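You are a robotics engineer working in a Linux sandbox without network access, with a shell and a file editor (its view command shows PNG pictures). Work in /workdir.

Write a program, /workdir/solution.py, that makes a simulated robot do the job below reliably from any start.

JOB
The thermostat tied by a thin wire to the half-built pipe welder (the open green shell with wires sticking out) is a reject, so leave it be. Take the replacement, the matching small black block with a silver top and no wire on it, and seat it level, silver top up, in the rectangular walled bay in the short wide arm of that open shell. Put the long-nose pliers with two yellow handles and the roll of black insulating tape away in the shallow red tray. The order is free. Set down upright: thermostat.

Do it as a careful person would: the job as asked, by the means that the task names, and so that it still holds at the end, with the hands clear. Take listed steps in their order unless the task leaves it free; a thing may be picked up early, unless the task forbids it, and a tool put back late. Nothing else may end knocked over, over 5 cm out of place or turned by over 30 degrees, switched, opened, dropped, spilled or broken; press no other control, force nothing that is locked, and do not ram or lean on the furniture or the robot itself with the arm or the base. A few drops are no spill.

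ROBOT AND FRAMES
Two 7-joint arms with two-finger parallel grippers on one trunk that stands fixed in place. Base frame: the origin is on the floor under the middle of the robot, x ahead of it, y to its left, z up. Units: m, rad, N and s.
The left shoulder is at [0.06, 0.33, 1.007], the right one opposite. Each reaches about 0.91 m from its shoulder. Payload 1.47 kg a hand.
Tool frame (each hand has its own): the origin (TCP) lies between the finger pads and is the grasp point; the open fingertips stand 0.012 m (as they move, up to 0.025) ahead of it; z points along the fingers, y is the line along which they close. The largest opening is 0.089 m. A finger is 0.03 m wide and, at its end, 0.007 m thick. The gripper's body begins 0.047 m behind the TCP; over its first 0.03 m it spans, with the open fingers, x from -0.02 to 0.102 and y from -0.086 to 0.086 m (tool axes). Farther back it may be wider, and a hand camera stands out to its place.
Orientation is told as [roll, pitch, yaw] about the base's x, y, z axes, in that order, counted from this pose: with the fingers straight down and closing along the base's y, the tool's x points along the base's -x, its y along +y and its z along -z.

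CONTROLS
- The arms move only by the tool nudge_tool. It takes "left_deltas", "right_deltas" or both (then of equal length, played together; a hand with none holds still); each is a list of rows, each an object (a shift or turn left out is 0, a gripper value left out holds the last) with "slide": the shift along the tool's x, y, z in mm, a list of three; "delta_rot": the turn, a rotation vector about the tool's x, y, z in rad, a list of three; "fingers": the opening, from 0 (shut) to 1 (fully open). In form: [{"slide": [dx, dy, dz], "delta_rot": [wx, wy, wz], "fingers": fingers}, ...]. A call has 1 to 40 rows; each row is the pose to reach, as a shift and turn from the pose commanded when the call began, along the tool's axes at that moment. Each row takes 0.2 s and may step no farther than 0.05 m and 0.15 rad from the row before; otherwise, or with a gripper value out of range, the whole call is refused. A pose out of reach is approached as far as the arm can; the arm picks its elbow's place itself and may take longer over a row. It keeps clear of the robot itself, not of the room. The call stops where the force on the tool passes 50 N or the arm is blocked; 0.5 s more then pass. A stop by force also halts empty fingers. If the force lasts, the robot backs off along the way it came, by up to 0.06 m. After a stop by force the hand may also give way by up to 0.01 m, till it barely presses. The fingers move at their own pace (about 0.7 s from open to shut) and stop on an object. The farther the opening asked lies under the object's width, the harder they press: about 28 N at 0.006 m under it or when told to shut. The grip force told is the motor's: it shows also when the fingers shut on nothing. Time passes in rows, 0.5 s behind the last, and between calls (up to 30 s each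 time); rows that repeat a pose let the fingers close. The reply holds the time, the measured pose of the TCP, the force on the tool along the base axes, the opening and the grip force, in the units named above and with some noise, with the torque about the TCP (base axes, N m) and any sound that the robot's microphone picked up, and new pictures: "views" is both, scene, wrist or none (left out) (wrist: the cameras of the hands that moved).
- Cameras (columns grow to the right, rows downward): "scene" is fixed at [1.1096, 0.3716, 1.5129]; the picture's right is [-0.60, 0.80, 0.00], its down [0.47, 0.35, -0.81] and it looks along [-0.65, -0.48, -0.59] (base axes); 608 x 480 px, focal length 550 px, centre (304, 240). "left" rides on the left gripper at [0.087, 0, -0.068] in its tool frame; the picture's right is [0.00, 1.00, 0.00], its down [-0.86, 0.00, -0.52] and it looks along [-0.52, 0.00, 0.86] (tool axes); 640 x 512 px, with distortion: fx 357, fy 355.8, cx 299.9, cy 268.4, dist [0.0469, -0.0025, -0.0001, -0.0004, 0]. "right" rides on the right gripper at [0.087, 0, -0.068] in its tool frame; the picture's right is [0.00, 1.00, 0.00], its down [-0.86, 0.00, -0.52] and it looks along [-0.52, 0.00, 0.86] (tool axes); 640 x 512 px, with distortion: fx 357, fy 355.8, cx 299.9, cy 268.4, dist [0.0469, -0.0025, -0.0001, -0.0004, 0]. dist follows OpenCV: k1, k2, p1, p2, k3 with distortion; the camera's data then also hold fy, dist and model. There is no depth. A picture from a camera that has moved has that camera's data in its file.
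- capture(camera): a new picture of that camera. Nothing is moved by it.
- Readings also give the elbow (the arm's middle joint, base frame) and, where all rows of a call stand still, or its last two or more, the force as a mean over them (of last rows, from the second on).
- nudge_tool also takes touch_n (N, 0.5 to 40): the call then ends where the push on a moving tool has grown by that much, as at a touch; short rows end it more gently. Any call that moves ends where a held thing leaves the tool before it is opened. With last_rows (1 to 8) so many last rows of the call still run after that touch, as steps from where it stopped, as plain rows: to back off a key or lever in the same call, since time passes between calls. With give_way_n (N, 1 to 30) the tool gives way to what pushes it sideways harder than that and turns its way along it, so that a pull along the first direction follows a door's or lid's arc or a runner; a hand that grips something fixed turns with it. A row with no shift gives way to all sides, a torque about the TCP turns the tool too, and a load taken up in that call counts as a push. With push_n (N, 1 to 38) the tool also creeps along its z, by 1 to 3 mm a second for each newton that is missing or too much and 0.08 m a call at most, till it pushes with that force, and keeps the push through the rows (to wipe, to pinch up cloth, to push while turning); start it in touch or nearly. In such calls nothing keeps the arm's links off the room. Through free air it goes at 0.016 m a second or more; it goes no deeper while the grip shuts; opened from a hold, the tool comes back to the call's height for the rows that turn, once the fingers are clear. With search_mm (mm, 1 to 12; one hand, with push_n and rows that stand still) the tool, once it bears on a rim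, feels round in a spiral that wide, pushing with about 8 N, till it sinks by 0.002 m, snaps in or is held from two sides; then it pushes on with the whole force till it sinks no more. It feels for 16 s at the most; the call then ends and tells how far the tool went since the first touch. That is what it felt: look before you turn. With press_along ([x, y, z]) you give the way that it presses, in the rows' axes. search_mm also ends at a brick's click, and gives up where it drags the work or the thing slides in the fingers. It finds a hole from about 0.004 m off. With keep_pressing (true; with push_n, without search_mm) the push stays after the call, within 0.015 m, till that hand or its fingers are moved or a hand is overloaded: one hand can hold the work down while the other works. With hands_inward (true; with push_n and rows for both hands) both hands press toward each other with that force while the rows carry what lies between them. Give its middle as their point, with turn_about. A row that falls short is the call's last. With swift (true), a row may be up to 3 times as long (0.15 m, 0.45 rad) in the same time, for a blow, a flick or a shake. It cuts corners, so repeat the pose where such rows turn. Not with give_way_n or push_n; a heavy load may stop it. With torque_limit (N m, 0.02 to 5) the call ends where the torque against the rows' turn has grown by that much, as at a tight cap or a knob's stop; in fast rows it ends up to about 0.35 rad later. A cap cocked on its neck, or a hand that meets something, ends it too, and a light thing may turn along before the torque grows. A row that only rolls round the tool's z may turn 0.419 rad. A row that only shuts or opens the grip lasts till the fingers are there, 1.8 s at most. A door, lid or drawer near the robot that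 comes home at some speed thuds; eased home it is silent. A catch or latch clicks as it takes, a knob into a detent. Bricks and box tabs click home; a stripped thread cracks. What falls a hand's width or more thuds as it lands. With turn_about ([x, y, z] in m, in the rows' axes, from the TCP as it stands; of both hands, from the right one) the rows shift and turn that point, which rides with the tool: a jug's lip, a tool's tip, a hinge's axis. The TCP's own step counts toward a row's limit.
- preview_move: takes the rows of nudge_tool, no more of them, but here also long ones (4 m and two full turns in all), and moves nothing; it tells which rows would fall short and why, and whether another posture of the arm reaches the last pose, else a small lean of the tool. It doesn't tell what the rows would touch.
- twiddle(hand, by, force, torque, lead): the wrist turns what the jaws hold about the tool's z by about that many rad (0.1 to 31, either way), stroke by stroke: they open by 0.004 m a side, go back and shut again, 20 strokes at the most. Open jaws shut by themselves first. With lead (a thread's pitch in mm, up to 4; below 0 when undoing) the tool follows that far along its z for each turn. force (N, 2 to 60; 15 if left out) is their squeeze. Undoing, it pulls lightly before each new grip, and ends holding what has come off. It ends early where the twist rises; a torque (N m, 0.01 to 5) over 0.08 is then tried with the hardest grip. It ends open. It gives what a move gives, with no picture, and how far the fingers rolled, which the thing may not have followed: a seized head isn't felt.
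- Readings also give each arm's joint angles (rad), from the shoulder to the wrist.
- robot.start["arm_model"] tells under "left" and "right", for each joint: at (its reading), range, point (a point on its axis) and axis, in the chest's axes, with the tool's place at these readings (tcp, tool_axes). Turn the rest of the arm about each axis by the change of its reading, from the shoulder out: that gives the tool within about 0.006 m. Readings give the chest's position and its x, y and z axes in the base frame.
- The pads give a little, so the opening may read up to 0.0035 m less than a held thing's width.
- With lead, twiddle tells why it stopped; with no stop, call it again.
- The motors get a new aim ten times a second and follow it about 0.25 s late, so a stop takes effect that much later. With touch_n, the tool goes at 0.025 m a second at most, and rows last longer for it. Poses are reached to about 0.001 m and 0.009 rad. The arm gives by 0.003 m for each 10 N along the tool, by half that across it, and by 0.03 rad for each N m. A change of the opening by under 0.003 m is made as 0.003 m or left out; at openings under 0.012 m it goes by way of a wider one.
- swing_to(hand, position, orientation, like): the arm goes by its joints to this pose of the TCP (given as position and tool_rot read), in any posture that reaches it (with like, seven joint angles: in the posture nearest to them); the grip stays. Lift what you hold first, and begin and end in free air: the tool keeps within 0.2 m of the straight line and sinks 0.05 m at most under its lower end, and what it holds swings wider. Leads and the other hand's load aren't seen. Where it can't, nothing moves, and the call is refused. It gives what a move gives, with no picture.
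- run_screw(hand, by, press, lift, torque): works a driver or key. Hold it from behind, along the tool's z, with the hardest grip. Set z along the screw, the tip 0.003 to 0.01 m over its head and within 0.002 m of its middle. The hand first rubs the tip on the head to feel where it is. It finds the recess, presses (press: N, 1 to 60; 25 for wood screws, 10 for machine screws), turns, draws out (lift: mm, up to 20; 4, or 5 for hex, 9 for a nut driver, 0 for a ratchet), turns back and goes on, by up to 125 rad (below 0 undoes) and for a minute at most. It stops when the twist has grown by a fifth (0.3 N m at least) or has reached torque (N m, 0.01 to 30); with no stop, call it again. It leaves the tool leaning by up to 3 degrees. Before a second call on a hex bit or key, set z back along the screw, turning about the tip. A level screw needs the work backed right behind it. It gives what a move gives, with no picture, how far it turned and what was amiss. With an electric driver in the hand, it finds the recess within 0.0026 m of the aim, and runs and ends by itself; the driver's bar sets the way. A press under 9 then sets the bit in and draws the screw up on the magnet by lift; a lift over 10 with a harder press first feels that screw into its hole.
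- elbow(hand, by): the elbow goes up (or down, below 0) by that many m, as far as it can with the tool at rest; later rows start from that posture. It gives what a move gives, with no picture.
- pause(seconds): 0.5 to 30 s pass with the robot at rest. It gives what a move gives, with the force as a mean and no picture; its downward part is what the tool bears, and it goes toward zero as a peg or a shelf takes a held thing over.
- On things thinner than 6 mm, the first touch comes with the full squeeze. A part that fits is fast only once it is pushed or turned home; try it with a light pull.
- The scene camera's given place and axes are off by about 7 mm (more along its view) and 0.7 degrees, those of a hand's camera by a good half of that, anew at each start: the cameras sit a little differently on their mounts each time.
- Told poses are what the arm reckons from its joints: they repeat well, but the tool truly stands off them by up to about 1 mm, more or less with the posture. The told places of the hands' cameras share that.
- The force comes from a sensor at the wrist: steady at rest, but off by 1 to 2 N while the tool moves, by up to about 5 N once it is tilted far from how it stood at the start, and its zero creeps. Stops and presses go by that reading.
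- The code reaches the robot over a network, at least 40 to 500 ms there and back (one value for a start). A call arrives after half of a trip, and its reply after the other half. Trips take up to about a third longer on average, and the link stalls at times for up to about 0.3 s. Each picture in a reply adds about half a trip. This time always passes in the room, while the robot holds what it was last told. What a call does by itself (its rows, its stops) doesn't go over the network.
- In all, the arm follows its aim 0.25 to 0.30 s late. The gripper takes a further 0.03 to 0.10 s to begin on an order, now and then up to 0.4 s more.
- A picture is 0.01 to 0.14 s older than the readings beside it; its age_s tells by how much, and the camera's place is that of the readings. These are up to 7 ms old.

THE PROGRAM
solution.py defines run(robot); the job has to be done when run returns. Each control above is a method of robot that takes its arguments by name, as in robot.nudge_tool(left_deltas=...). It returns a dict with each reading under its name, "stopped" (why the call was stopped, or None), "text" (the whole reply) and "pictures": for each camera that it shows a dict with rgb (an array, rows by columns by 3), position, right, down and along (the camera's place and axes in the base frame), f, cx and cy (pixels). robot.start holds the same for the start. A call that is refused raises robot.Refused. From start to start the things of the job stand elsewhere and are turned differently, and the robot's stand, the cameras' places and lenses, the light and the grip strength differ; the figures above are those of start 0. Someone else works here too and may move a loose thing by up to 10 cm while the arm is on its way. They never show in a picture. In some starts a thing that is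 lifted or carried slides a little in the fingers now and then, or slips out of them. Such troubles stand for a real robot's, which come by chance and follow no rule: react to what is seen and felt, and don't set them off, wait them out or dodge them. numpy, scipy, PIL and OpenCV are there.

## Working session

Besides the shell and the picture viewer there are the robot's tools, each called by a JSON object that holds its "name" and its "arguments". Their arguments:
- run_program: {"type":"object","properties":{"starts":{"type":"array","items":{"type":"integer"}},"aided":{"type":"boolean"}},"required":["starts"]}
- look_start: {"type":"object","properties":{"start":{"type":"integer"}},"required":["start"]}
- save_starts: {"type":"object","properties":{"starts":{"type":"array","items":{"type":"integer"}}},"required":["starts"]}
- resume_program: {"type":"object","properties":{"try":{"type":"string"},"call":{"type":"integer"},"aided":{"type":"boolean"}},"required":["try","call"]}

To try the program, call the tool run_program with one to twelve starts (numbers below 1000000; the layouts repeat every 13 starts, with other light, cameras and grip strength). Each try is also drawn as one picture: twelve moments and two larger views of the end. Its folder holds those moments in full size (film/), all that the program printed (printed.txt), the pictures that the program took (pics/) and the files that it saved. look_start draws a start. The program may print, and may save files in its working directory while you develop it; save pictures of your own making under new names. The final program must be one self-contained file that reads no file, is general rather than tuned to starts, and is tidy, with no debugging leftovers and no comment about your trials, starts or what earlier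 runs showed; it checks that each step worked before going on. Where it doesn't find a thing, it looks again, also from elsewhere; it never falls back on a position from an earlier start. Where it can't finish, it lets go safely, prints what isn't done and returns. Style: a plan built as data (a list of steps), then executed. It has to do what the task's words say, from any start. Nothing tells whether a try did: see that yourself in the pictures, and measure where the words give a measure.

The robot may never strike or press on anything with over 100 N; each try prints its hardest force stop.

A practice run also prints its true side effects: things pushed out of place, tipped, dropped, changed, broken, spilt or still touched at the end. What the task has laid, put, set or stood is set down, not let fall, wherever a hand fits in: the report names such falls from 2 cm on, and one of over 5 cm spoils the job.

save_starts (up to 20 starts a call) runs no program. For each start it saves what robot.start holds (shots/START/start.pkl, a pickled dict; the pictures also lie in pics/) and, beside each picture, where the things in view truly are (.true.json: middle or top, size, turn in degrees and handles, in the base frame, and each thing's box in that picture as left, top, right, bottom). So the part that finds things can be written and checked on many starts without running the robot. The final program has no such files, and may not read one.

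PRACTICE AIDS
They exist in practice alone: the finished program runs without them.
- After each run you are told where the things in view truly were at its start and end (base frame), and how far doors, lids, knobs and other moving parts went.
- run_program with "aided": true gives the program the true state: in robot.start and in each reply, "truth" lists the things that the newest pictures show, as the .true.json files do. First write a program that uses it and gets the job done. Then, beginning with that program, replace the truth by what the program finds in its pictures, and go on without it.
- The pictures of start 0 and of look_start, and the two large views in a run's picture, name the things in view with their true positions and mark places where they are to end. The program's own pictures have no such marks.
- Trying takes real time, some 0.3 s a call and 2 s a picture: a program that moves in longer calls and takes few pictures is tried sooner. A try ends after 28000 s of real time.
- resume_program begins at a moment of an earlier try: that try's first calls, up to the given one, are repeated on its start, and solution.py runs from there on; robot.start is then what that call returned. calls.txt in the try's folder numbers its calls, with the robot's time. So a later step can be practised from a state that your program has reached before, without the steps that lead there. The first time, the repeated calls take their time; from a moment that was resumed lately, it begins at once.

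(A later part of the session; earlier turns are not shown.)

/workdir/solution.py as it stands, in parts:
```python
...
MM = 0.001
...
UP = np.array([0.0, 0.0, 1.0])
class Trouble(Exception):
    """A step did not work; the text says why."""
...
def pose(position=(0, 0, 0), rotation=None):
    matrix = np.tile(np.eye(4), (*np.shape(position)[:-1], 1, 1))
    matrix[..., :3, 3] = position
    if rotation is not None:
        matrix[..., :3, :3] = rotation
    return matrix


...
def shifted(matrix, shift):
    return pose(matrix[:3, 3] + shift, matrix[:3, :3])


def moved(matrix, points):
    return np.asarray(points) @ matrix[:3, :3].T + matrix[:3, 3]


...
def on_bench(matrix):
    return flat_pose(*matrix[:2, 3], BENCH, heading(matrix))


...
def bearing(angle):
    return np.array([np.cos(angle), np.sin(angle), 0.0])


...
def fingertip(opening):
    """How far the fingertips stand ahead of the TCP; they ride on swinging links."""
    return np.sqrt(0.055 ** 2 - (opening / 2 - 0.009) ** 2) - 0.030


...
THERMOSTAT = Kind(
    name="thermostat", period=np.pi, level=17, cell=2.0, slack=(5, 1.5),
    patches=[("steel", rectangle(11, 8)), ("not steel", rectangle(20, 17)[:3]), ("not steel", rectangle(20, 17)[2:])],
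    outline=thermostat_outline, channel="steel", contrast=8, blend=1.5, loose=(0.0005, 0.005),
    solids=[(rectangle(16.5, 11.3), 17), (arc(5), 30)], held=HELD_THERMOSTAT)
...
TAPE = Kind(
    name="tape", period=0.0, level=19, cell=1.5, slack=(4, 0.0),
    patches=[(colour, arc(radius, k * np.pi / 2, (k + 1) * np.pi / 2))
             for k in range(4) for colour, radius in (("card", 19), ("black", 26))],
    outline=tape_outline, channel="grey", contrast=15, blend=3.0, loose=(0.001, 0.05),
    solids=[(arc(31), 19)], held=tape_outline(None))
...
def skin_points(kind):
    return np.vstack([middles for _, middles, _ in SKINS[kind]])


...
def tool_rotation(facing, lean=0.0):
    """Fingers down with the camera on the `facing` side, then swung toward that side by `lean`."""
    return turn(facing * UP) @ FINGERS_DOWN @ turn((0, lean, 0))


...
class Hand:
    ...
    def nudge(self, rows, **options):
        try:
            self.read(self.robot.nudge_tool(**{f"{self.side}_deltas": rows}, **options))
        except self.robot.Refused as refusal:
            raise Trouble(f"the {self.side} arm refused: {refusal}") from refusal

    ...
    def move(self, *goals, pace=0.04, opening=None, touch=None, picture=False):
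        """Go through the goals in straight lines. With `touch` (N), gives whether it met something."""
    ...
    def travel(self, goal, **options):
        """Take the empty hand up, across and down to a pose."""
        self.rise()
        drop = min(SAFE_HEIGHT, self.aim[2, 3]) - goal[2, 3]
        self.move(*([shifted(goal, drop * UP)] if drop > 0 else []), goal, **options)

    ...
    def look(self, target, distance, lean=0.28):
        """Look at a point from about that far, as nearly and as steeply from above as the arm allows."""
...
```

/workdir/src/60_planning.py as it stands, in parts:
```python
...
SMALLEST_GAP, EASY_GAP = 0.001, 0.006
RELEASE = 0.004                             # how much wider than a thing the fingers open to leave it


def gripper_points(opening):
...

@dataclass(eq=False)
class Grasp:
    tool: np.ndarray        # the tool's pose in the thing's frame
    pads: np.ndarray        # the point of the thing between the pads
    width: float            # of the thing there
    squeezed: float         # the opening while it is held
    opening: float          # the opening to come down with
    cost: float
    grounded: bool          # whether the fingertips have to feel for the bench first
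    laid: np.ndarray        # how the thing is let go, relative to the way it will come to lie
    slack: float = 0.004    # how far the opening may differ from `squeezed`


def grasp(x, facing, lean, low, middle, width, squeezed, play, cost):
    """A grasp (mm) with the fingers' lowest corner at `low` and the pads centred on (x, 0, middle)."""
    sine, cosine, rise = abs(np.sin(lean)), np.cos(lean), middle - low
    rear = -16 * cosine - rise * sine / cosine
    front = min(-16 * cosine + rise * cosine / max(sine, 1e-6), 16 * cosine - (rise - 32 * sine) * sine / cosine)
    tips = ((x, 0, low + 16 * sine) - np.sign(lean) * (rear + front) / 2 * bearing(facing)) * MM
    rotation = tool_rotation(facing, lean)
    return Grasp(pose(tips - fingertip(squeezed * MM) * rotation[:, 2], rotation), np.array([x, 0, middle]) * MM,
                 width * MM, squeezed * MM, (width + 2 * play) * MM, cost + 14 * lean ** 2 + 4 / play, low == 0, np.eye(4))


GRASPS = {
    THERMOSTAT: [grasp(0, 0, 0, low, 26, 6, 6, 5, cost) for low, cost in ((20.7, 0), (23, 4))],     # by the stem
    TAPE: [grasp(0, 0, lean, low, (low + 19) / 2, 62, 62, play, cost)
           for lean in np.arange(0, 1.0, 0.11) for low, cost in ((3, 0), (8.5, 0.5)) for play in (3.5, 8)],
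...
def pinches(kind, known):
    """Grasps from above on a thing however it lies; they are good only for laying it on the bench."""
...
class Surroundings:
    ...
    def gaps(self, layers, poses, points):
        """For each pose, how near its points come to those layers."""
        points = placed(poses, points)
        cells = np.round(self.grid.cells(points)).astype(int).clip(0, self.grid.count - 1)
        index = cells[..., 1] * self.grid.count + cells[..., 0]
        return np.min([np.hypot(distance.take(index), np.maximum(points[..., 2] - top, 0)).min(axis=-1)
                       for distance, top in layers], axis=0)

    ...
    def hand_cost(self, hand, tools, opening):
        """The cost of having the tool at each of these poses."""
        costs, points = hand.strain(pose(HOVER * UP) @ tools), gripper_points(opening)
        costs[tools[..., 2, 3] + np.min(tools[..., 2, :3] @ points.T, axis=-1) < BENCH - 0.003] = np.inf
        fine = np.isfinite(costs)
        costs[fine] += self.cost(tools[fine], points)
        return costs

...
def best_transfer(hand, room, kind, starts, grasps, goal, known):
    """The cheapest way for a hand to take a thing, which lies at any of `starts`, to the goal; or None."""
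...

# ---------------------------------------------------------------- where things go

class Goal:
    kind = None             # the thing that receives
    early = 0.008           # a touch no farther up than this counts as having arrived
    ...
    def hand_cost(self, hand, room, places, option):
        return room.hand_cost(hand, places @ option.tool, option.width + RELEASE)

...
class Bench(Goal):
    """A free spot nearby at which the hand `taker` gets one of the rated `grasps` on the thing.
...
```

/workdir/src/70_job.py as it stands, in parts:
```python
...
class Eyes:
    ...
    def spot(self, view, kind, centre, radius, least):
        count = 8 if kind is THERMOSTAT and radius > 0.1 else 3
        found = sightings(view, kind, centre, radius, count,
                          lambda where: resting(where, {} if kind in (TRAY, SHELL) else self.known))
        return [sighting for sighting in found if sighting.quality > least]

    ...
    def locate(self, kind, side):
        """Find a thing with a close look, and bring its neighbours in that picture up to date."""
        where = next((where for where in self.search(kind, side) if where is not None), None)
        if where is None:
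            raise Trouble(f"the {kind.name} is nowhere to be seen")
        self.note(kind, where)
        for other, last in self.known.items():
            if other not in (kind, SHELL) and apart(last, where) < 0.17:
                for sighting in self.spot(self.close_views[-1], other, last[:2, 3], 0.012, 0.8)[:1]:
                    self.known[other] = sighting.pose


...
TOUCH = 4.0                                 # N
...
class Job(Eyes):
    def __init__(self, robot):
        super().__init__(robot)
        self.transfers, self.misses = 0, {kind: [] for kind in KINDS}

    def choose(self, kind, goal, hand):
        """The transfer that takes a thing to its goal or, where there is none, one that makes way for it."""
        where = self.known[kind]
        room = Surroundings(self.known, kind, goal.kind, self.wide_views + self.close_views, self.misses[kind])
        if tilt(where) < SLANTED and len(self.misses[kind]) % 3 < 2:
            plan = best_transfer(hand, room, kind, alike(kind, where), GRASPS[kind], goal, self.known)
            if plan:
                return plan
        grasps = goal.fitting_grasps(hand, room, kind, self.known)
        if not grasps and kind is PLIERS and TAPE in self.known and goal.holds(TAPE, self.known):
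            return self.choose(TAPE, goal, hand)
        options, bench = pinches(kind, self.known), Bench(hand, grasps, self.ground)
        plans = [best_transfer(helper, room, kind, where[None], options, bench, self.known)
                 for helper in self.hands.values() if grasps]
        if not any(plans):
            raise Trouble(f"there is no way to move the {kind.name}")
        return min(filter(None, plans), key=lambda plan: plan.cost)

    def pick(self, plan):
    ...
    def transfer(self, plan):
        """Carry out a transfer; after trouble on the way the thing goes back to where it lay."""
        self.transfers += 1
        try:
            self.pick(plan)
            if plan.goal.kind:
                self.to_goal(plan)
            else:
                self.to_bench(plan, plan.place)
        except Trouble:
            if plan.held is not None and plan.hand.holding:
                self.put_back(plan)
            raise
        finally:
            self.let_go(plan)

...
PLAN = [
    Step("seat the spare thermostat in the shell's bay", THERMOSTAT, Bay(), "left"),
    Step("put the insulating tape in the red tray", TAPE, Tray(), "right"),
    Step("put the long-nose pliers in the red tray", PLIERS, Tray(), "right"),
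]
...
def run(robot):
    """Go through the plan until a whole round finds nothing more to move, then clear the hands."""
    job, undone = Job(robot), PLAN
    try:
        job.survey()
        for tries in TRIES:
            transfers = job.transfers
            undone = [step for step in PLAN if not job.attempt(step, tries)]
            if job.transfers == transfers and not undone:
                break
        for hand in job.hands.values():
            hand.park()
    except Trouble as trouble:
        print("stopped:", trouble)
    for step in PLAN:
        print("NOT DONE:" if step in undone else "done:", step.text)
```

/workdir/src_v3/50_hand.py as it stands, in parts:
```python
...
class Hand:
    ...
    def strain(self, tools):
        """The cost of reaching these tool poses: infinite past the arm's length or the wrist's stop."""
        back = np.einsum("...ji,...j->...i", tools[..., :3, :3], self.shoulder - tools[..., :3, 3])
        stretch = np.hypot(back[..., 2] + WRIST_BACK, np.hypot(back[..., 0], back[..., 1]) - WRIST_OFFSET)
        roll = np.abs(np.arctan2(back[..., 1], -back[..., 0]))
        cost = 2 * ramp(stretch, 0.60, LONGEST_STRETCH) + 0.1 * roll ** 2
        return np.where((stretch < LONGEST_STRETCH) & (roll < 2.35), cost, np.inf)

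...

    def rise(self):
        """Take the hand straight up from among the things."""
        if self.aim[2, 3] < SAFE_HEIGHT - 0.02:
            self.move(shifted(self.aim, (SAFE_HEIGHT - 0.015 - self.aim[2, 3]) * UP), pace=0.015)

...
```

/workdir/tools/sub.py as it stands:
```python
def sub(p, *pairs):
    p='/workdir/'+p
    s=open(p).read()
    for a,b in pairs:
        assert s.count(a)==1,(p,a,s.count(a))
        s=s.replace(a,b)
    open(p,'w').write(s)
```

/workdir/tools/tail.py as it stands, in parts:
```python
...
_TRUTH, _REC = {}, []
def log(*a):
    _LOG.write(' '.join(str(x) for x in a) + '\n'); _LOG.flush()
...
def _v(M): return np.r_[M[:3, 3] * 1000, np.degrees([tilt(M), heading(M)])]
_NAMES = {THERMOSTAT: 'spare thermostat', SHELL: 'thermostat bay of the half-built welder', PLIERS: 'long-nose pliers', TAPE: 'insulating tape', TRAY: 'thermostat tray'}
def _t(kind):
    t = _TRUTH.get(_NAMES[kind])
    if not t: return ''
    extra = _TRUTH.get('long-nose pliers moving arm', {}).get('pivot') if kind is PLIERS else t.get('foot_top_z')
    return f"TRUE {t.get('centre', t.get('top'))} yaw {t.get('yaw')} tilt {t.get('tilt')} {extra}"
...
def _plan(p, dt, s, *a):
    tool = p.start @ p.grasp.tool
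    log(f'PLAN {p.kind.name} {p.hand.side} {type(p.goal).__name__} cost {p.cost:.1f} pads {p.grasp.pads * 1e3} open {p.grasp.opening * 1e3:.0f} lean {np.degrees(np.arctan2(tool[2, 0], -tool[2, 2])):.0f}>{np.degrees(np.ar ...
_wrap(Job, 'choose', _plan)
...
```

View /workdir/view/a.png

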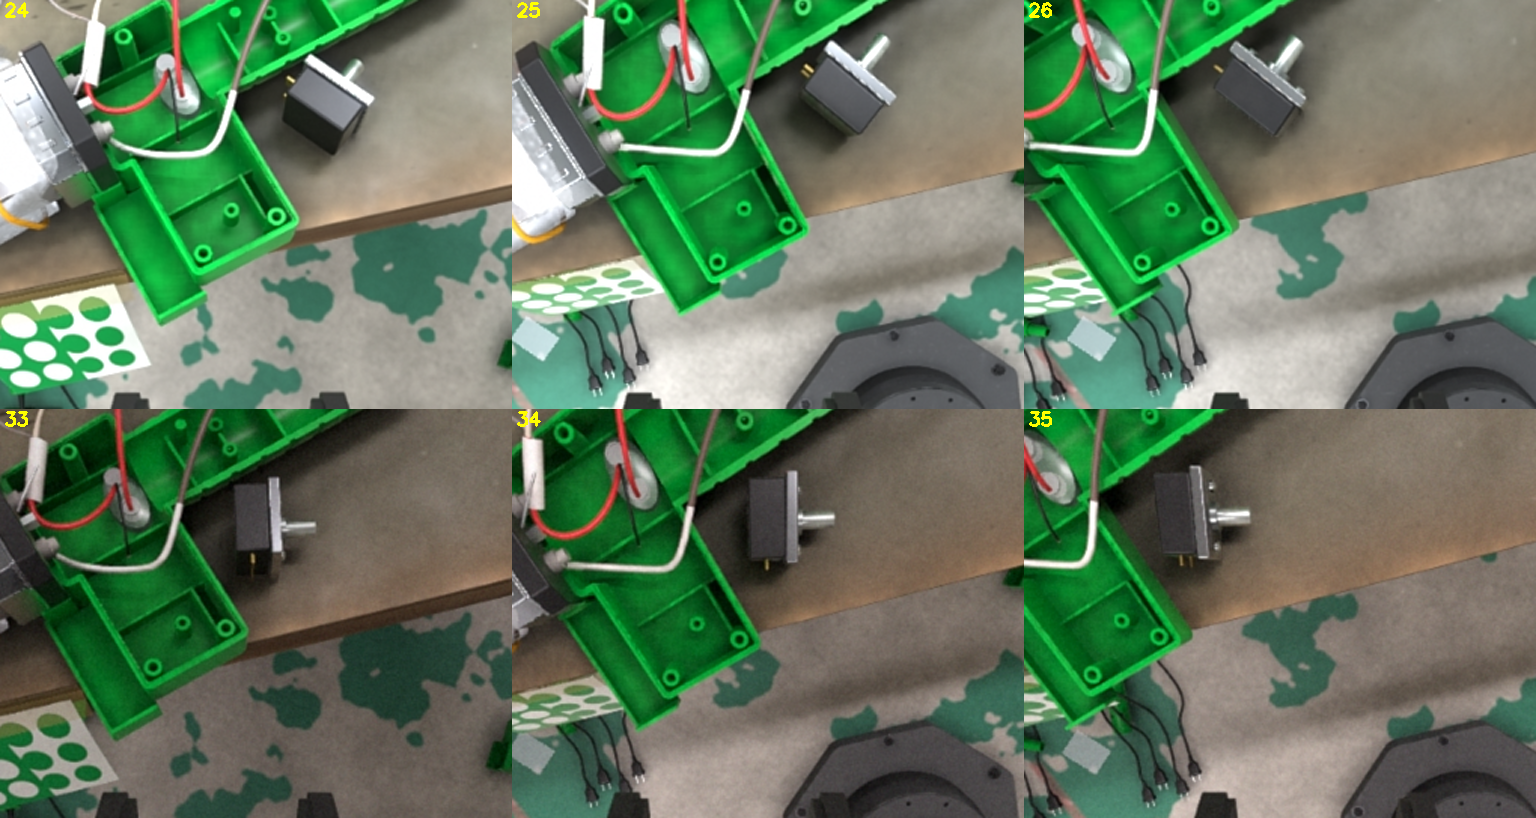

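```bash
cd /workdir; cat > tools/exp10.py <<'EOF'


def _run(robot):
    hand = Hand(robot, 'left')
    hand.move(hand.aim, picture=True)
    t = _TRUTH[_NAMES[THERMOSTAT]]; log(_t(THERMOSTAT))
    c = np.array(t['centre']); top = t['foot_top_z'][1]
    yaw = np.radians(t['yaw'])
    # body centre: about 6 mm from the middle toward the base
    import json
    body = np.array(BODY)
    d = bearing(np.radians(DIRECTION))
    R = tool_rotation(np.radians(FACING))
    tool = pose(np.r_[body, top + fingertip(0.008)], R)
    hand.travel(shifted(tool, 0.012 * UP), opening=0.008)
    hand.move(shifted(tool, -0.006 * UP), pace=0.0015, touch=2)
    steps = [R.T @ d * s for s in np.linspace(0, 40, 15)]
    hand.nudge([{'slide': s.tolist()} for s in steps], push_n=PUSH); hand.aim = hand.tool
    log(hand.reply['text'])
    hand.look(np.r_[body, 0.815], 0.2); log(_t(THERMOSTAT))
BODY, DIRECTION, FACING, PUSH = (0.5875, 0.184), -100, -11, 4
EOF
cat src/*.py tools/tail.py tools/exp10.py > solution.py; python -m py_compile solution.py; sed -n 30,38p runs/023_start1/calls.txt | cut -c1-100
```

```text
30 118.7 s nudge_tool
31 124.2 s nudge_tool
32 126.1 s nudge_tool
33 132.2 s nudge_tool
34 133.9 s nudge_tool
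35 135.2 s nudge_tool
36 149.2 s nudge_tool
37 152.2 s nudge_tool
38 154.7 s nudge_tool
```

{"name": "resume_program", "arguments": {"try": "023_start1", "call": 35, "aided": true}}

```text
start 1: the program ran to its end; ended at 147 s after 6 calls; force stops 0; side effects: spare thermostat tipped; picture: runs/024_start1/film.png
truly, at the start (base frame, m): spare thermostat middle [0.586, -0.013, 0.815], turned 55.0 degrees; thermostat bay of the half-built welder top [0.582, 0.229, 0.802], turned -73.0 degrees; long-nose pliers middle [0.642, -0.078, 0.805], turned -178.0 degrees; thermostat tray middle [0.8, -0.188, 0.818], turned -1.0 degrees; insulating tape middle [0.721, -0.316, 0.813], turned 125.0 degrees; long-nose pliers moving arm middle [0.615, -0.1, 0.805], turned to 0.0 degrees (shut 0.0, open -14.0); cord brown core middle [0.611, 0.207, 0.822]; short red lamp lead middle [0.615, 0.247, 0.826]; half-built pipe welder middle [0.589, 0.222, 0.82], turned -73.0 degrees; short lead sleeve middle [0.619, 0.255, 0.829], turned -23.0 degrees; rubber band middle [0.591, 0.295, 0.822]; finished welder flex middle [0.703, -0.347, 0.806]; long red lamp lead middle [0.652, 0.216, 0.825]; cord blue core middle [0.659, 0.197, 0.823]; bubble wrap middle [0.588, 0.322, 0.82], its own corners [[0.592, 0.369, 0.817], [0.612, 0.295, 0.827], [0.63, 0.283, 0.826], [0.6, 0.365, 0.809]], 44% lying open; splice sleeve middle [0.668, 0.213, 0.827], turned -23.0 degrees
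truly, at the end (base frame, m): spare thermostat middle [0.58, 0.14, 0.812], turned 168.0 degrees; thermostat bay of the half-built welder top [0.583, 0.229, 0.802], turned -73.0 degrees; long-nose pliers middle [0.642, -0.078, 0.805], turned -178.0 degrees; thermostat tray middle [0.8, -0.188, 0.818], turned -1.0 degrees; insulating tape middle [0.721, -0.316, 0.813], turned 125.0 degrees; cord brown core middle [0.611, 0.207, 0.822]; black lamp link middle [0.605, 0.231, 0.813]; short red lamp lead middle [0.615, 0.247, 0.826]; half-built pipe welder middle [0.589, 0.221, 0.82], turned -73.0 degrees; short lead sleeve middle [0.619, 0.255, 0.829], turned -23.0 degrees; rubber band middle [0.591, 0.295, 0.822]; long red lamp lead middle [0.652, 0.216, 0.825]; cord blue core middle [0.659, 0.197, 0.822]; bubble wrap middle [0.588, 0.322, 0.82], its own corners [[0.592, 0.369, 0.817], [0.612, 0.295, 0.827], [0.63, 0.283, 0.826], [0.6, 0.365, 0.809]], 44% lying open; splice sleeve middle [0.668, 0.213, 0.826], turned -23.0 degrees; thermostat capillary middle [0.653, 0.263, 0.823]
truly, parts that move: long-nose pliers moving arm turns from 0 (shut) to -14 (open) degrees: 0 at the start, 0 to 0 on the way, 0 at the end
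```

```bash
cd /workdir; cat > /tmp/e.py <<'EOF'
import sys; sys.path.insert(0,'tools')
from sub import sub
sub('src/50_hand.py',
('''    def rise(self):''','''    def drag(self, shift, force):
        """Keep pressing on what lies under the fingertips, and draw it along."""
        slides = np.outer(np.linspace(0, 1, 24), shift @ self.aim[:3, :3] / MM)
        self.nudge([{"slide": slide.tolist()} for slide in slides], push_n=force)
        self.aim = self.tool

    def rise(self):'''))
sub('src/60_planning.py',
('''RELEASE = 0.004                             # how much wider than a thing the fingers open to leave it
''','''RELEASE = 0.004                             # how much wider than a thing the fingers open to leave it
NEARLY_SHUT = 0.008                         # the opening with which they press on top of a thing
'''),
('''

# ---------------------------------------------------------------- where things go
''','''

@dataclass(eq=False)
class Drag:
    kind: Kind
    hand: Hand
    tool: np.ndarray        # with the fingertips on top of the thing
    shift: np.ndarray


def best_drag(hand, room, kind, goal, known):
    """How a hand draws a thing to the goal when there is no room for the fingers beside it; or None."""
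    where, points = known[kind], skin_points(kind)
    middle, top = moved(where, points).mean(axis=0), moved(where, points)[:, 2].max()
    tools = np.array([pose((*middle[:2], top + fingertip(NEARLY_SHUT)), tool_rotation(facing))
                      for facing in np.arange(0, 2 * np.pi, np.pi / 8)])
    places, costs = goal.places(hand, room, kind, known)
    for shift in (places[:, :3, 3] - on_bench(where)[:3, 3])[np.argsort(costs)[:np.isfinite(costs).sum()]]:
        way = pose(np.outer(np.linspace(0.008 / max(np.linalg.norm(shift), 0.008), 1, 12), shift))
        strains = room.hand_cost(hand, tools, NEARLY_SHUT) + hand.strain(way[-1] @ tools)
        if room.gaps(room.solids, way @ where, points).min() > 0 and np.isfinite(strains.min()):
            return Drag(kind, hand, tools[strains.argmin()], shift)
    return None


# ---------------------------------------------------------------- where things go
'''))
sub('src/70_job.py',
('''        """The transfer that takes a thing to its goal or, where there is none, one that makes way for it."""''',
 '''        """The transfer that takes a thing to its goal or, where there is none, a move that makes way for it."""'''),
('''            return self.choose(TAPE, goal, hand)
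        options, bench = pinches(kind, self.known), Bench(hand, grasps, self.ground)
        plans = [best_transfer(helper, room, kind, where[None], options, bench, self.known)
                 for helper in self.hands.values() if grasps]
        if not any(plans):
            raise Trouble(f"there is no way to move the {kind.name}")
        return min(filter(None, plans), key=lambda plan: plan.cost)
''','''            self.locate(TAPE, hand.side)
            return self.choose(TAPE, goal, hand)
        if not grasps:
            raise Trouble(f"there is no room for the {kind.name} in the {goal.kind.name}")
        options, bench = pinches(kind, self.known), Bench(hand, grasps, self.ground)
        plans = [best_transfer(helper, room, kind, where[None], options, bench, self.known)
                 for helper in self.hands.values()]
        plan = (min(filter(None, plans), key=lambda plan: plan.cost, default=None)
                or best_drag(hand, room, kind, bench, self.known))
        if not plan:
            raise Trouble(f"there is no way to move the {kind.name}")
        return plan

    def drag(self, plan):
        hand = self.hand(plan.hand.side)
        self.handled.add(plan.kind)
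        hand.travel(shifted(plan.tool, 0.015 * UP), opening=NEARLY_SHUT)
        if not hand.move(shifted(plan.tool, -0.012 * UP), pace=0.0015, touch=TOUCH / 2):
            raise Trouble(f"the fingers did not meet the {plan.kind.name}")
        hand.drag(plan.shift, TOUCH)
        self.known[plan.kind] = shifted(self.known[plan.kind], plan.shift)
'''),
('''        self.transfers += 1
        try:
            self.pick(plan)''','''        try:
            self.pick(plan)'''),
('''                if plan:
                    self.transfer(plan)
''','''                if plan:
                    self.moves += 1
                    self.drag(plan) if isinstance(plan, Drag) else self.transfer(plan)
'''),
('self.transfers, self.misses = 0,','self.moves, self.misses = 0,'),
('''            transfers = job.transfers
''','''            moves = job.moves
'''),
('if job.transfers == transfers and not undone','if job.moves == moves and not undone'),
('self.spot(self.close_views[-1], other, last[:2, 3], 0.012, 0.8)','self.spot(self.close_views[-1], other, last[:2, 3], 0.025, 0.8)'))
sub('tools/tail.py',
('''    tool = p.start @ p.grasp.tool
    log(f'PLAN''','''    if isinstance(p, Drag): return log('PLAN DRAG', p.kind.name, _v(p.tool), p.shift * 1e3)
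    tool = p.start @ p.grasp.tool
    log(f'PLAN'''))
EOF
python /tmp/e.py; cat src/*.py tools/tail.py tools/exp9.py > solution.py; python -m py_compile solution.py
cat > tools/rec.sh <<'EOF'
#!/bin/sh
# rec.sh run [max lines]: condensed story of a run
grep -E "TUMBLED|^PLAN|^PRINT [^d]|^LOCATED (${3:-therm|plie|tape})|DROPPING" /workdir/runs/$1/log.txt | sed -e 's/start \[[^]]*\] place \[[^]]*\] //' -e 's/  */ /g' -e 's/^PRINT [^:]*: /! /' -e 's/; the commanded.*//' -e 's/; looking again//' -e 's/share over.*//' -e 's/^LOCATED/L/' | cut -c1-150 | head -${2:-60}
EOF
chmod +x tools/rec.sh; sed -i 's/_MAXDROPS = .*/_MAXDROPS = {THERMOSTAT: 3, TAPE: 0, PLIERS: 0}/' tools/exp9.py; echo "PLAN[1:] = []" >> tools/exp9.py;  cat src/*.py tools/tail.py tools/exp9.py > solution.py
```

```text
(no output)
```

{"name": "run_program", "arguments": {"starts": [9,1,0,5,10,8], "aided": true}}

```text
start 9: the program ran to its end; ended at 977 s after 261 calls; force stops 0; side effects: spare thermostat tipped; picture: runs/025_start9/film.png
truly, at the start (base frame, m): spare thermostat middle [0.58, -0.03, 0.815], turned -165.0 degrees; thermostat bay of the half-built welder top [0.582, 0.229, 0.802], turned -73.0 degrees; long-nose pliers middle [0.642, -0.078, 0.805], turned -178.0 degrees; thermostat tray middle [0.778, -0.219, 0.82], turned -14.0 degrees; insulating tape middle [0.599, -0.28, 0.809], turned 18.0 degrees; cord brown core middle [0.611, 0.207, 0.822]; black lamp link middle [0.605, 0.231, 0.813]; short red lamp lead middle [0.614, 0.248, 0.826]; half-built pipe welder middle [0.589, 0.222, 0.82], turned -73.0 degrees; short lead sleeve middle [0.619, 0.255, 0.829], turned -23.0 degrees; rubber band middle [0.591, 0.295, 0.822]; long red lamp lead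 middle [0.652, 0.216, 0.825]; bubble wrap middle [0.588, 0.322, 0.82], its own corners [[0.592, 0.369, 0.817], [0.612, 0.295, 0.827], [0.63, 0.283, 0.826], [0.6, 0.365, 0.809]], 44% lying open; cord blue core middle [0.659, 0.197, 0.823]; splice sleeve middle [0.668, 0.213, 0.827], turned -23.0 degrees; thermostat capillary middle [0.653, 0.263, 0.823]
truly, at the end (base frame, m): spare thermostat middle [0.559, 0.222, 0.821], turned 105.0 degrees; thermostat bay of the half-built welder top [0.582, 0.229, 0.802], turned -73.0 degrees; long-nose pliers middle [0.642, -0.078, 0.805], turned -178.0 degrees; thermostat tray middle [0.778, -0.219, 0.82], turned -14.0 degrees; insulating tape middle [0.599, -0.28, 0.809], turned 18.0 degrees; bubble wrap middle [0.594, 0.497, 0.813], its own corners [[0.598, 0.451, 0.819], [0.562, 0.519, 0.822], [0.555, 0.514, 0.808], [0.592, 0.451, 0.808]], 39% lying open; wrapped heating plate middle [0.595, 0.504, 0.811], turned 118.0 degrees; taped sheet of dot stickers middle [0.537, 0.411, 0.768], its own corners [[0.527, 0.431, 0.748], [0.527, 0.391, 0.748], [0.548, 0.391, 0.788], [0.548, 0.431, 0.788]], 53% lying open; bubble wrap middle [0.588, 0.322, 0.82], its own corners [[0.592, 0.369, 0.817], [0.612, 0.295, 0.827], [0.63, 0.283, 0.826], [0.6, 0.365, 0.809]], 44% lying open; steel stand foot middle [0.622, 0.423, 0.809], turned -63.0 degrees; half-built pipe welder middle [0.589, 0.222, 0.82], turned -73.0 degrees; flat heat sink middle [0.65, 0.536, 0.808], turned 45.0 degrees; taped sheet of dot stickers middle [0.532, 0.305, 0.754], its own corners [[0.518, 0.34, 0.72], [0.518, 0.27, 0.72], [0.548, 0.27, 0.788], [0.548, 0.34, 0.788]], 46% lying open; flat heat sink middle [0.668, 0.458, 0.808], turned 36.0 degrees; short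 lead sleeve middle [0.619, 0.255, 0.829], turned -23.0 degrees; short red lamp lead middle [0.614, 0.248, 0.826]
truly, parts that move: long-nose pliers moving arm turns from 0 (shut) to -14 (open) degrees: 0 at the start, 0 to 0 on the way, 0 at the end; wire stripping pliers moving arm turns from 0 (shut) to -9 (open) degrees: 0 at the start, 0 to 0 on the way, 0 at the end; finished welder dial turns from 0 (shut) to 240 (open) degrees: 0 at the start, 0 to 0 on the way, 0 at the end; meter mode key slides from 0 (shut) to 2 (open) mm: -0 at the start, -0 to -0 on the way, -0 at the end; meter hold key slides from 0 (shut) to 2 (open) mm: -0 at the start, -0 to -0 on the way, -0 at the end
seat the spare thermostat in the shell's bay: dropped; looking again
seat the spare thermostat in the shell's bay: the thermostat is nowhere to be seen
seat the spare thermostat in the shell's bay: the thermostat is nowhere to be seen
seat the spare thermostat in the shell's bay: the thermostat is nowhere to be seen
seat the spare thermostat in the shell's bay: the thermostat is nowhere to be seen
NOT DONE: seat the spare thermostat in the shell's bay

start 1: the program ran to its end; ended at 200 s after 71 calls; force stops 0; side effects: none; picture: runs/025_start1/film.png
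truly, at the start (base frame, m): spare thermostat middle [0.586, -0.013, 0.815], turned 55.0 degrees; thermostat bay of the half-built welder top [0.582, 0.229, 0.802], turned -73.0 degrees; long-nose pliers middle [0.642, -0.078, 0.805], turned -178.0 degrees; thermostat tray middle [0.8, -0.188, 0.818], turned -1.0 degrees; insulating tape middle [0.721, -0.316, 0.813], turned 125.0 degrees; long-nose pliers moving arm middle [0.615, -0.1, 0.805], turned to 0.0 degrees (shut 0.0, open -14.0); cord brown core middle [0.611, 0.207, 0.822]; short red lamp lead middle [0.615, 0.247, 0.826]; half-built pipe welder middle [0.589, 0.222, 0.82], turned -73.0 degrees; short lead sleeve middle [0.619, 0.255, 0.829], turned -23.0 degrees; rubber band middle [0.591, 0.295, 0.822]; finished welder flex middle [0.703, -0.347, 0.806]; long red lamp lead middle [0.652, 0.216, 0.825]; cord blue core middle [0.659, 0.197, 0.823]; bubble wrap middle [0.588, 0.322, 0.82], its own corners [[0.592, 0.369, 0.817], [0.612, 0.295, 0.827], [0.63, 0.283, 0.826], [0.6, 0.365, 0.809]], 44% lying open; splice sleeve middle [0.668, 0.213, 0.827], turned -23.0 degrees
truly, at the end (base frame, m): spare thermostat middle [0.581, 0.23, 0.817], turned 105.0 degrees; thermostat bay of the half-built welder top [0.582, 0.229, 0.802], turned -73.0 degrees; long-nose pliers middle [0.642, -0.078, 0.805], turned -178.0 degrees; thermostat tray middle [0.8, -0.188, 0.818], turned -1.0 degrees; insulating tape middle [0.721, -0.316, 0.813], turned 125.0 degrees; bubble wrap middle [0.594, 0.496, 0.813], its own corners [[0.598, 0.451, 0.819], [0.562, 0.519, 0.822], [0.555, 0.514, 0.808], [0.592, 0.451, 0.808]], 39% lying open; wrapped heating plate middle [0.595, 0.504, 0.811], turned 118.0 degrees;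 taped sheet of dot stickers middle [0.537, 0.41, 0.768], its own corners [[0.527, 0.43, 0.748], [0.527, 0.39, 0.748], [0.548, 0.39, 0.788], [0.548, 0.43, 0.788]], 53% lying open; bubble wrap middle [0.588, 0.322, 0.82], its own corners [[0.592, 0.369, 0.817], [0.612, 0.295, 0.827], [0.63, 0.283, 0.826], [0.6, 0.365, 0.809]], 44% lying open; steel stand foot middle [0.622, 0.423, 0.809], turned -63.0 degrees; rubber band middle [0.591, 0.295, 0.822]; wide sleeve middle [0.643, 0.394, 0.801], turned -33.0 degrees; half-built pipe welder middle [0.589, 0.222, 0.82], turned -73.0 degrees; taped sheet of dot stickers middle [0.532, 0.305, 0.754], its own corners [[0.518, 0.34, 0.72], [0.518, 0.27, 0.72], [0.548, 0.27, 0.788], [0.548, 0.34, 0.788]], 46% lying open; flat heat sink middle [0.668, 0.458, 0.808], turned 36.0 degrees; short lead sleeve middle [0.619, 0.255, 0.829], turned -23.0 degrees
truly, parts that move: long-nose pliers moving arm turns from 0 (shut) to -14 (open) degrees: 0 at the start, 0 to 0 on the way, 0 at the end
seat the spare thermostat in the shell's bay: dropped; looking again
seat the spare thermostat in the shell's bay: dropped; looking again
seat the spare thermostat in the shell's bay: the thermostat is no longer where it was; looking again
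done: seat the spare thermostat in the shell's bay

start 0: the program ran to its end; ended at 268 s after 88 calls; force stops 0; side effects: none; picture: runs/025_start0/film.png
truly, at the start (base frame, m): spare thermostat middle [0.547, -0.009, 0.815], turned 158.0 degrees; thermostat bay of the half-built welder top [0.532, 0.179, 0.802], turned -73.0 degrees; long-nose pliers middle [0.569, -0.096, 0.805], turned -162.0 degrees; thermostat tray middle [0.74, -0.25, 0.822], turned -75.0 degrees; insulating tape middle [0.558, -0.48, 0.809], turned -174.0 degrees; cord brown core middle [0.561, 0.157, 0.822]; black lamp link middle [0.555, 0.181, 0.813]; short red lamp lead middle [0.564, 0.197, 0.826]; short lead sleeve middle [0.569, 0.205, 0.829], turned -23.0 degrees; half-built pipe welder middle [0.539, 0.172, 0.82], turned -73.0 degrees; long red lamp lead middle [0.602, 0.166, 0.825]; cord blue core middle [0.609, 0.148, 0.822]; cord grommet middle [0.616, 0.056, 0.808], turned -76.0 degrees; rubber band middle [0.541, 0.245, 0.822]; long-nose pliers moving arm middle [0.549, -0.125, 0.805], turned to 0.0 degrees (shut 0.0, open -14.0); splice sleeve middle [0.618, 0.163, 0.826], turned -23.0 degrees
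truly, at the end (base frame, m): spare thermostat middle [0.531, 0.178, 0.817], turned -77.0 degrees; thermostat bay of the half-built welder top [0.532, 0.179, 0.802], turned -73.0 degrees; long-nose pliers middle [0.569, -0.096, 0.805], turned -162.0 degrees; thermostat tray middle [0.74, -0.25, 0.822], turned -75.0 degrees; insulating tape middle [0.558, -0.48, 0.809], turned -174.0 degrees; bubble wrap middle [0.544, 0.447, 0.813], its own corners [[0.548, 0.401, 0.819], [0.512, 0.469, 0.822], [0.505, 0.464, 0.808], [0.542, 0.401, 0.808]], 39% lying open; wrapped heating plate middle [0.545, 0.454, 0.811], turned 118.0 degrees; steel stand foot middle [0.572, 0.373, 0.809], turned -63.0 degrees; taped sheet of dot stickers middle [0.487, 0.36, 0.768], its own corners [[0.477, 0.38, 0.748], [0.477, 0.34, 0.748], [0.498, 0.34, 0.788], [0.498, 0.38, 0.788]], 53% lying open; bubble wrap middle [0.538, 0.272, 0.82], its own corners [[0.542, 0.319, 0.817], [0.562, 0.245, 0.827], [0.58, 0.233, 0.826], [0.55, 0.315, 0.809]], 44% lying open; smoothing paddle middle [0.616, 0.424, 0.82], turned 44.0 degrees; wide sleeve middle [0.593, 0.344, 0.801], turned -33.0 degrees; rubber band middle [0.541, 0.245, 0.822]; solder wire middle [0.644, 0.375, 0.82]; finished welder flex middle [0.656, -0.392, 0.808]; half-built pipe welder middle [0.539, 0.172, 0.82], turned -73.0 degrees
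truly, parts that move: long-nose pliers moving arm turns from 0 (shut) to -14 (open) degrees: 0 at the start, 0 to 0 on the way, 0 at the end
seat the spare thermostat in the shell's bay: the thermostat is no longer where it was; looking again
seat the spare thermostat in the shell's bay: the left arm stopped in row 6 (left hand): the held thing left the tool; the commanded pose is now the measured one; looking again
seat the spare thermostat in the shell's bay: dropped; looking again
seat the spare thermostat in the shell's bay: dropped; looking again
seat the spare thermostat in the shell's bay: dropped; looking again
done: seat the spare thermostat in the shell's bay

start 5: the program ran to its end; ended at 289 s after 99 calls; force stops 0; side effects: none; picture: runs/025_start5/film.png
truly, at the start (base frame, m): spare thermostat middle [0.547, -0.008, 0.815], turned -51.0 degrees; thermostat bay of the half-built welder top [0.532, 0.229, 0.802], turned -73.0 degrees; long-nose pliers middle [0.592, -0.078, 0.805], turned -178.0 degrees; thermostat tray middle [0.718, -0.172, 0.817], turned -91.0 degrees; insulating tape middle [0.563, -0.238, 0.809], turned -92.0 degrees; long-nose pliers moving arm middle [0.565, -0.1, 0.805], turned to 0.0 degrees (shut 0.0, open -14.0); cord brown core middle [0.561, 0.207, 0.822]; finished welder flex middle [0.655, -0.346, 0.805]; short red lamp lead middle [0.565, 0.247, 0.826]; short lead sleeve middle [0.569, 0.255, 0.829], turned -23.0 degrees; half-built pipe welder middle [0.539, 0.222, 0.82], turned -73.0 degrees; rubber band middle [0.541, 0.295, 0.822]; long red lamp lead middle [0.602, 0.216, 0.825]; cord blue core middle [0.609, 0.197, 0.823]; splice sleeve middle [0.618, 0.213, 0.827], turned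 -23.0 degrees; bubble wrap middle [0.538, 0.322, 0.82], its own corners [[0.542, 0.369, 0.817], [0.562, 0.295, 0.827], [0.58, 0.283, 0.826], [0.55, 0.365, 0.809]], 44% lying open
truly, at the end (base frame, m): spare thermostat middle [0.532, 0.231, 0.817], turned 107.0 degrees; thermostat bay of the half-built welder top [0.532, 0.229, 0.802], turned -73.0 degrees; long-nose pliers middle [0.592, -0.078, 0.805], turned -178.0 degrees; thermostat tray middle [0.718, -0.172, 0.817], turned -91.0 degrees; insulating tape middle [0.563, -0.238, 0.809], turned -92.0 degrees; bubble wrap middle [0.538, 0.322, 0.82], its own corners [[0.542, 0.369, 0.817], [0.562, 0.295, 0.827], [0.58, 0.283, 0.826], [0.55, 0.365, 0.809]], 44% lying open; taped sheet of dot stickers middle [0.487, 0.41, 0.768], its own corners [[0.477, 0.43, 0.748], [0.477, 0.39, 0.748], [0.498, 0.39, 0.788], [0.498, 0.43, 0.788]], 53% lying open; rubber band middle [0.541, 0.295, 0.822]; half-built pipe welder middle [0.539, 0.222, 0.82], turned -73.0 degrees; solder wire middle [0.644, 0.425, 0.82]; short lead sleeve middle [0.569, 0.255, 0.829], turned -22.0 degrees; short red lamp lead middle [0.565, 0.247, 0.826]; taped sheet of dot stickers middle [0.482, 0.305, 0.754], its own corners [[0.468, 0.34, 0.72], [0.468, 0.27, 0.72], [0.498, 0.27, 0.788], [0.498, 0.34, 0.788]], 46% lying open; thermostat capillary middle [0.603, 0.263, 0.823]; black lamp link middle [0.556, 0.231, 0.811]; finished welder flex middle [0.655, -0.346, 0.805]
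truly, parts that move: long-nose pliers moving arm turns from 0 (shut) to -14 (open) degrees: 0 at the start, 0 to 0 on the way, 0 at the end
seat the spare thermostat in the shell's bay: dropped; looking again
seat the spare thermostat in the shell's bay: dropped; looking again
done: seat the spare thermostat in the shell's bay

start 10: the program ran to its end; ended at 244 s after 84 calls; force stops 0; side effects: none; picture: runs/025_start10/film.png
truly, at the start (base frame, m): spare thermostat middle [0.657, 0.002, 0.815], turned -28.0 degrees; thermostat bay of the half-built welder top [0.632, 0.229, 0.802], turned -73.0 degrees; long-nose pliers middle [0.746, -0.066, 0.805], turned 174.0 degrees; thermostat tray middle [0.849, -0.18, 0.819], turned 104.0 degrees; insulating tape middle [0.63, -0.216, 0.809], turned 73.0 degrees; cord brown core middle [0.661, 0.207, 0.822]; half-built pipe welder middle [0.639, 0.222, 0.82], turned -73.0 degrees; short red lamp lead middle [0.665, 0.247, 0.826]; rubber band middle [0.641, 0.295, 0.822]; short lead sleeve middle [0.669, 0.255, 0.829], turned -23.0 degrees; bubble wrap middle [0.638, 0.322, 0.82], its own corners [[0.642, 0.369, 0.817], [0.662, 0.295, 0.827], [0.68, 0.283, 0.826], [0.65, 0.365, 0.809]], 44% lying open; long red lamp lead middle [0.702, 0.216, 0.825]; cord blue core middle [0.709, 0.197, 0.823]; taped sheet of dot stickers middle [0.582, 0.305, 0.754], its own corners [[0.568, 0.34, 0.72], [0.568, 0.27, 0.72], [0.598, 0.27, 0.788], [0.598, 0.34, 0.788]], 46% lying open; splice sleeve middle [0.718, 0.213, 0.827], turned -23.0 degrees
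truly, at the end (base frame, m): spare thermostat middle [0.632, 0.227, 0.817], turned -75.0 degrees; thermostat bay of the half-built welder top [0.633, 0.229, 0.802], turned -73.0 degrees; long-nose pliers middle [0.746, -0.066, 0.805], turned 174.0 degrees; thermostat tray middle [0.849, -0.18, 0.819], turned 104.0 degrees; insulating tape middle [0.63, -0.216, 0.809], turned 73.0 degrees; rubber band middle [0.636, 0.521, 0.814]; bubble wrap middle [0.644, 0.496, 0.813], its own corners [[0.648, 0.451, 0.819], [0.612, 0.519, 0.822], [0.605, 0.514, 0.808], [0.642, 0.451, 0.808]], 39% lying open; taped sheet of dot stickers middle [0.587, 0.41, 0.768], its own corners [[0.577, 0.43, 0.748], [0.577, 0.39, 0.748], [0.598, 0.39, 0.788], [0.598, 0.43, 0.788]], 53% lying open; wrapped heating plate middle [0.645, 0.504, 0.811], turned 118.0 degrees; bubble wrap middle [0.638, 0.322, 0.82], its own corners [[0.642, 0.369, 0.817], [0.662, 0.295, 0.827], [0.68, 0.283, 0.826], [0.65, 0.365, 0.809]], 44% lying open; rubber band middle [0.641, 0.295, 0.822]; steel stand foot middle [0.672, 0.423, 0.809], turned -63.0 degrees; taped sheet of dot stickers middle [0.582, 0.305, 0.754], its own corners [[0.568, 0.34, 0.72], [0.568, 0.27, 0.72], [0.598, 0.27, 0.788], [0.598, 0.34, 0.788]], 46% lying open; half-built pipe welder middle [0.639, 0.221, 0.82], turned -73.0 degrees; flat heat sink middle [0.7, 0.535, 0.808], turned 45.0 degrees; short lead sleeve middle [0.669, 0.255, 0.829], turned -22.0 degrees
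truly, parts that move: long-nose pliers moving arm turns from 0 (shut) to -14 (open) degrees: 0 at the start, 0 to 0 on the way, 0 at the end
seat the spare thermostat in the shell's bay: dropped; looking again
seat the spare thermostat in the shell's bay: the thermostat is no longer where it was; looking again
done: seat the spare thermostat in the shell's bay

start 8: the program ran to its end; ended at 289 s after 87 calls; force stops 0; side effects: spare thermostat tipped; lamp lead on the floor; lamp lead was pushed out of place; picture: runs/025_start8/film.png
truly, at the start (base frame, m): spare thermostat middle [0.578, -0.063, 0.815], turned 166.0 degrees; thermostat bay of the half-built welder top [0.582, 0.179, 0.802], turned -73.0 degrees; long-nose pliers middle [0.642, -0.128, 0.805], turned -178.0 degrees; thermostat tray middle [0.779, -0.251, 0.819], turned -79.0 degrees; insulating tape middle [0.62, -0.349, 0.81], turned 102.0 degrees; cord brown core middle [0.611, 0.157, 0.822]; black lamp link middle [0.605, 0.181, 0.813]; short red lamp lead middle [0.614, 0.197, 0.826]; half-built pipe welder middle [0.589, 0.172, 0.82], turned -73.0 degrees; short lead sleeve middle [0.619, 0.205, 0.829], turned -23.0 degrees; rubber band middle [0.591, 0.245, 0.822]; bubble wrap middle [0.588, 0.272, 0.82], its own corners [[0.592, 0.319, 0.817], [0.612, 0.245, 0.827], [0.63, 0.233, 0.826], [0.6, 0.315, 0.809]], 44% lying open; long red lamp lead middle [0.652, 0.166, 0.825]; cord blue core middle [0.659, 0.147, 0.823]; splice sleeve middle [0.668, 0.163, 0.827], turned -23.0 degrees; taped sheet of dot stickers middle [0.532, 0.255, 0.754], its own corners [[0.518, 0.29, 0.72], [0.518, 0.22, 0.72], [0.548, 0.22, 0.788], [0.548, 0.29, 0.788]], 46%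 lying open
truly, at the end (base frame, m): spare thermostat middle [0.604, 0.145, 0.826], turned 100.0 degrees; thermostat bay of the half-built welder top [0.578, 0.159, 0.802], turned -65.0 degrees; long-nose pliers middle [0.642, -0.128, 0.805], turned -178.0 degrees; thermostat tray middle [0.779, -0.251, 0.819], turned -79.0 degrees; insulating tape middle [0.62, -0.349, 0.81], turned 102.0 degrees; rubber band middle [0.586, 0.471, 0.814]; bubble wrap middle [0.594, 0.446, 0.813], its own corners [[0.598, 0.401, 0.819], [0.562, 0.469, 0.822], [0.555, 0.464, 0.808], [0.592, 0.401, 0.808]], 39% lying open; wrapped heating plate middle [0.595, 0.454, 0.811], turned 118.0 degrees; taped sheet of dot stickers middle [0.537, 0.36, 0.768], its own corners [[0.527, 0.38, 0.748], [0.527, 0.34, 0.748], [0.548, 0.34, 0.788], [0.548, 0.38, 0.788]], 53% lying open; steel stand foot middle [0.622, 0.373, 0.809], turned -63.0 degrees; bubble wrap middle [0.571, 0.25, 0.82], its own corners [[0.569, 0.298, 0.817], [0.601, 0.227, 0.825], [0.618, 0.218, 0.825], [0.576, 0.295, 0.809]], 45% lying open; flat heat sink middle [0.65, 0.485, 0.808], turned 45.0 degrees; flat heat sink middle [0.668, 0.408, 0.808], turned 36.0 degrees; wide sleeve middle [0.643, 0.344, 0.801], turned -33.0 degrees; rubber band middle [0.578, 0.225, 0.822]; smoothing paddle middle [0.666, 0.424, 0.82], turned 44.0 degrees
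truly, parts that move: long-nose pliers moving arm turns from 0 (shut) to -14 (open) degrees: 0 at the start, 0 to 0 on the way, 0 at the end; meter mode key slides from 0 (shut) to 2 (open) mm: -0 at the start, -0 to -0 on the way, -0 at the end
seat the spare thermostat in the shell's bay: dropped; looking again
seat the spare thermostat in the shell's bay: dropped; looking again
seat the spare thermostat in the shell's bay: dropped; looking again
seat the spare thermostat in the shell's bay: the left arm stopped in row 6 (left hand): the held thing left the tool; the commanded pose is now the measured one; looking again
seat the spare thermostat in the shell's bay: there is no way to move the thermostat
seat the spare thermostat in the shell's bay: there is no way to move the thermostat
seat the spare thermostat in the shell's bay: there is no way to move the thermostat
NOT DONE: seat the spare thermostat in the shell's bay
```

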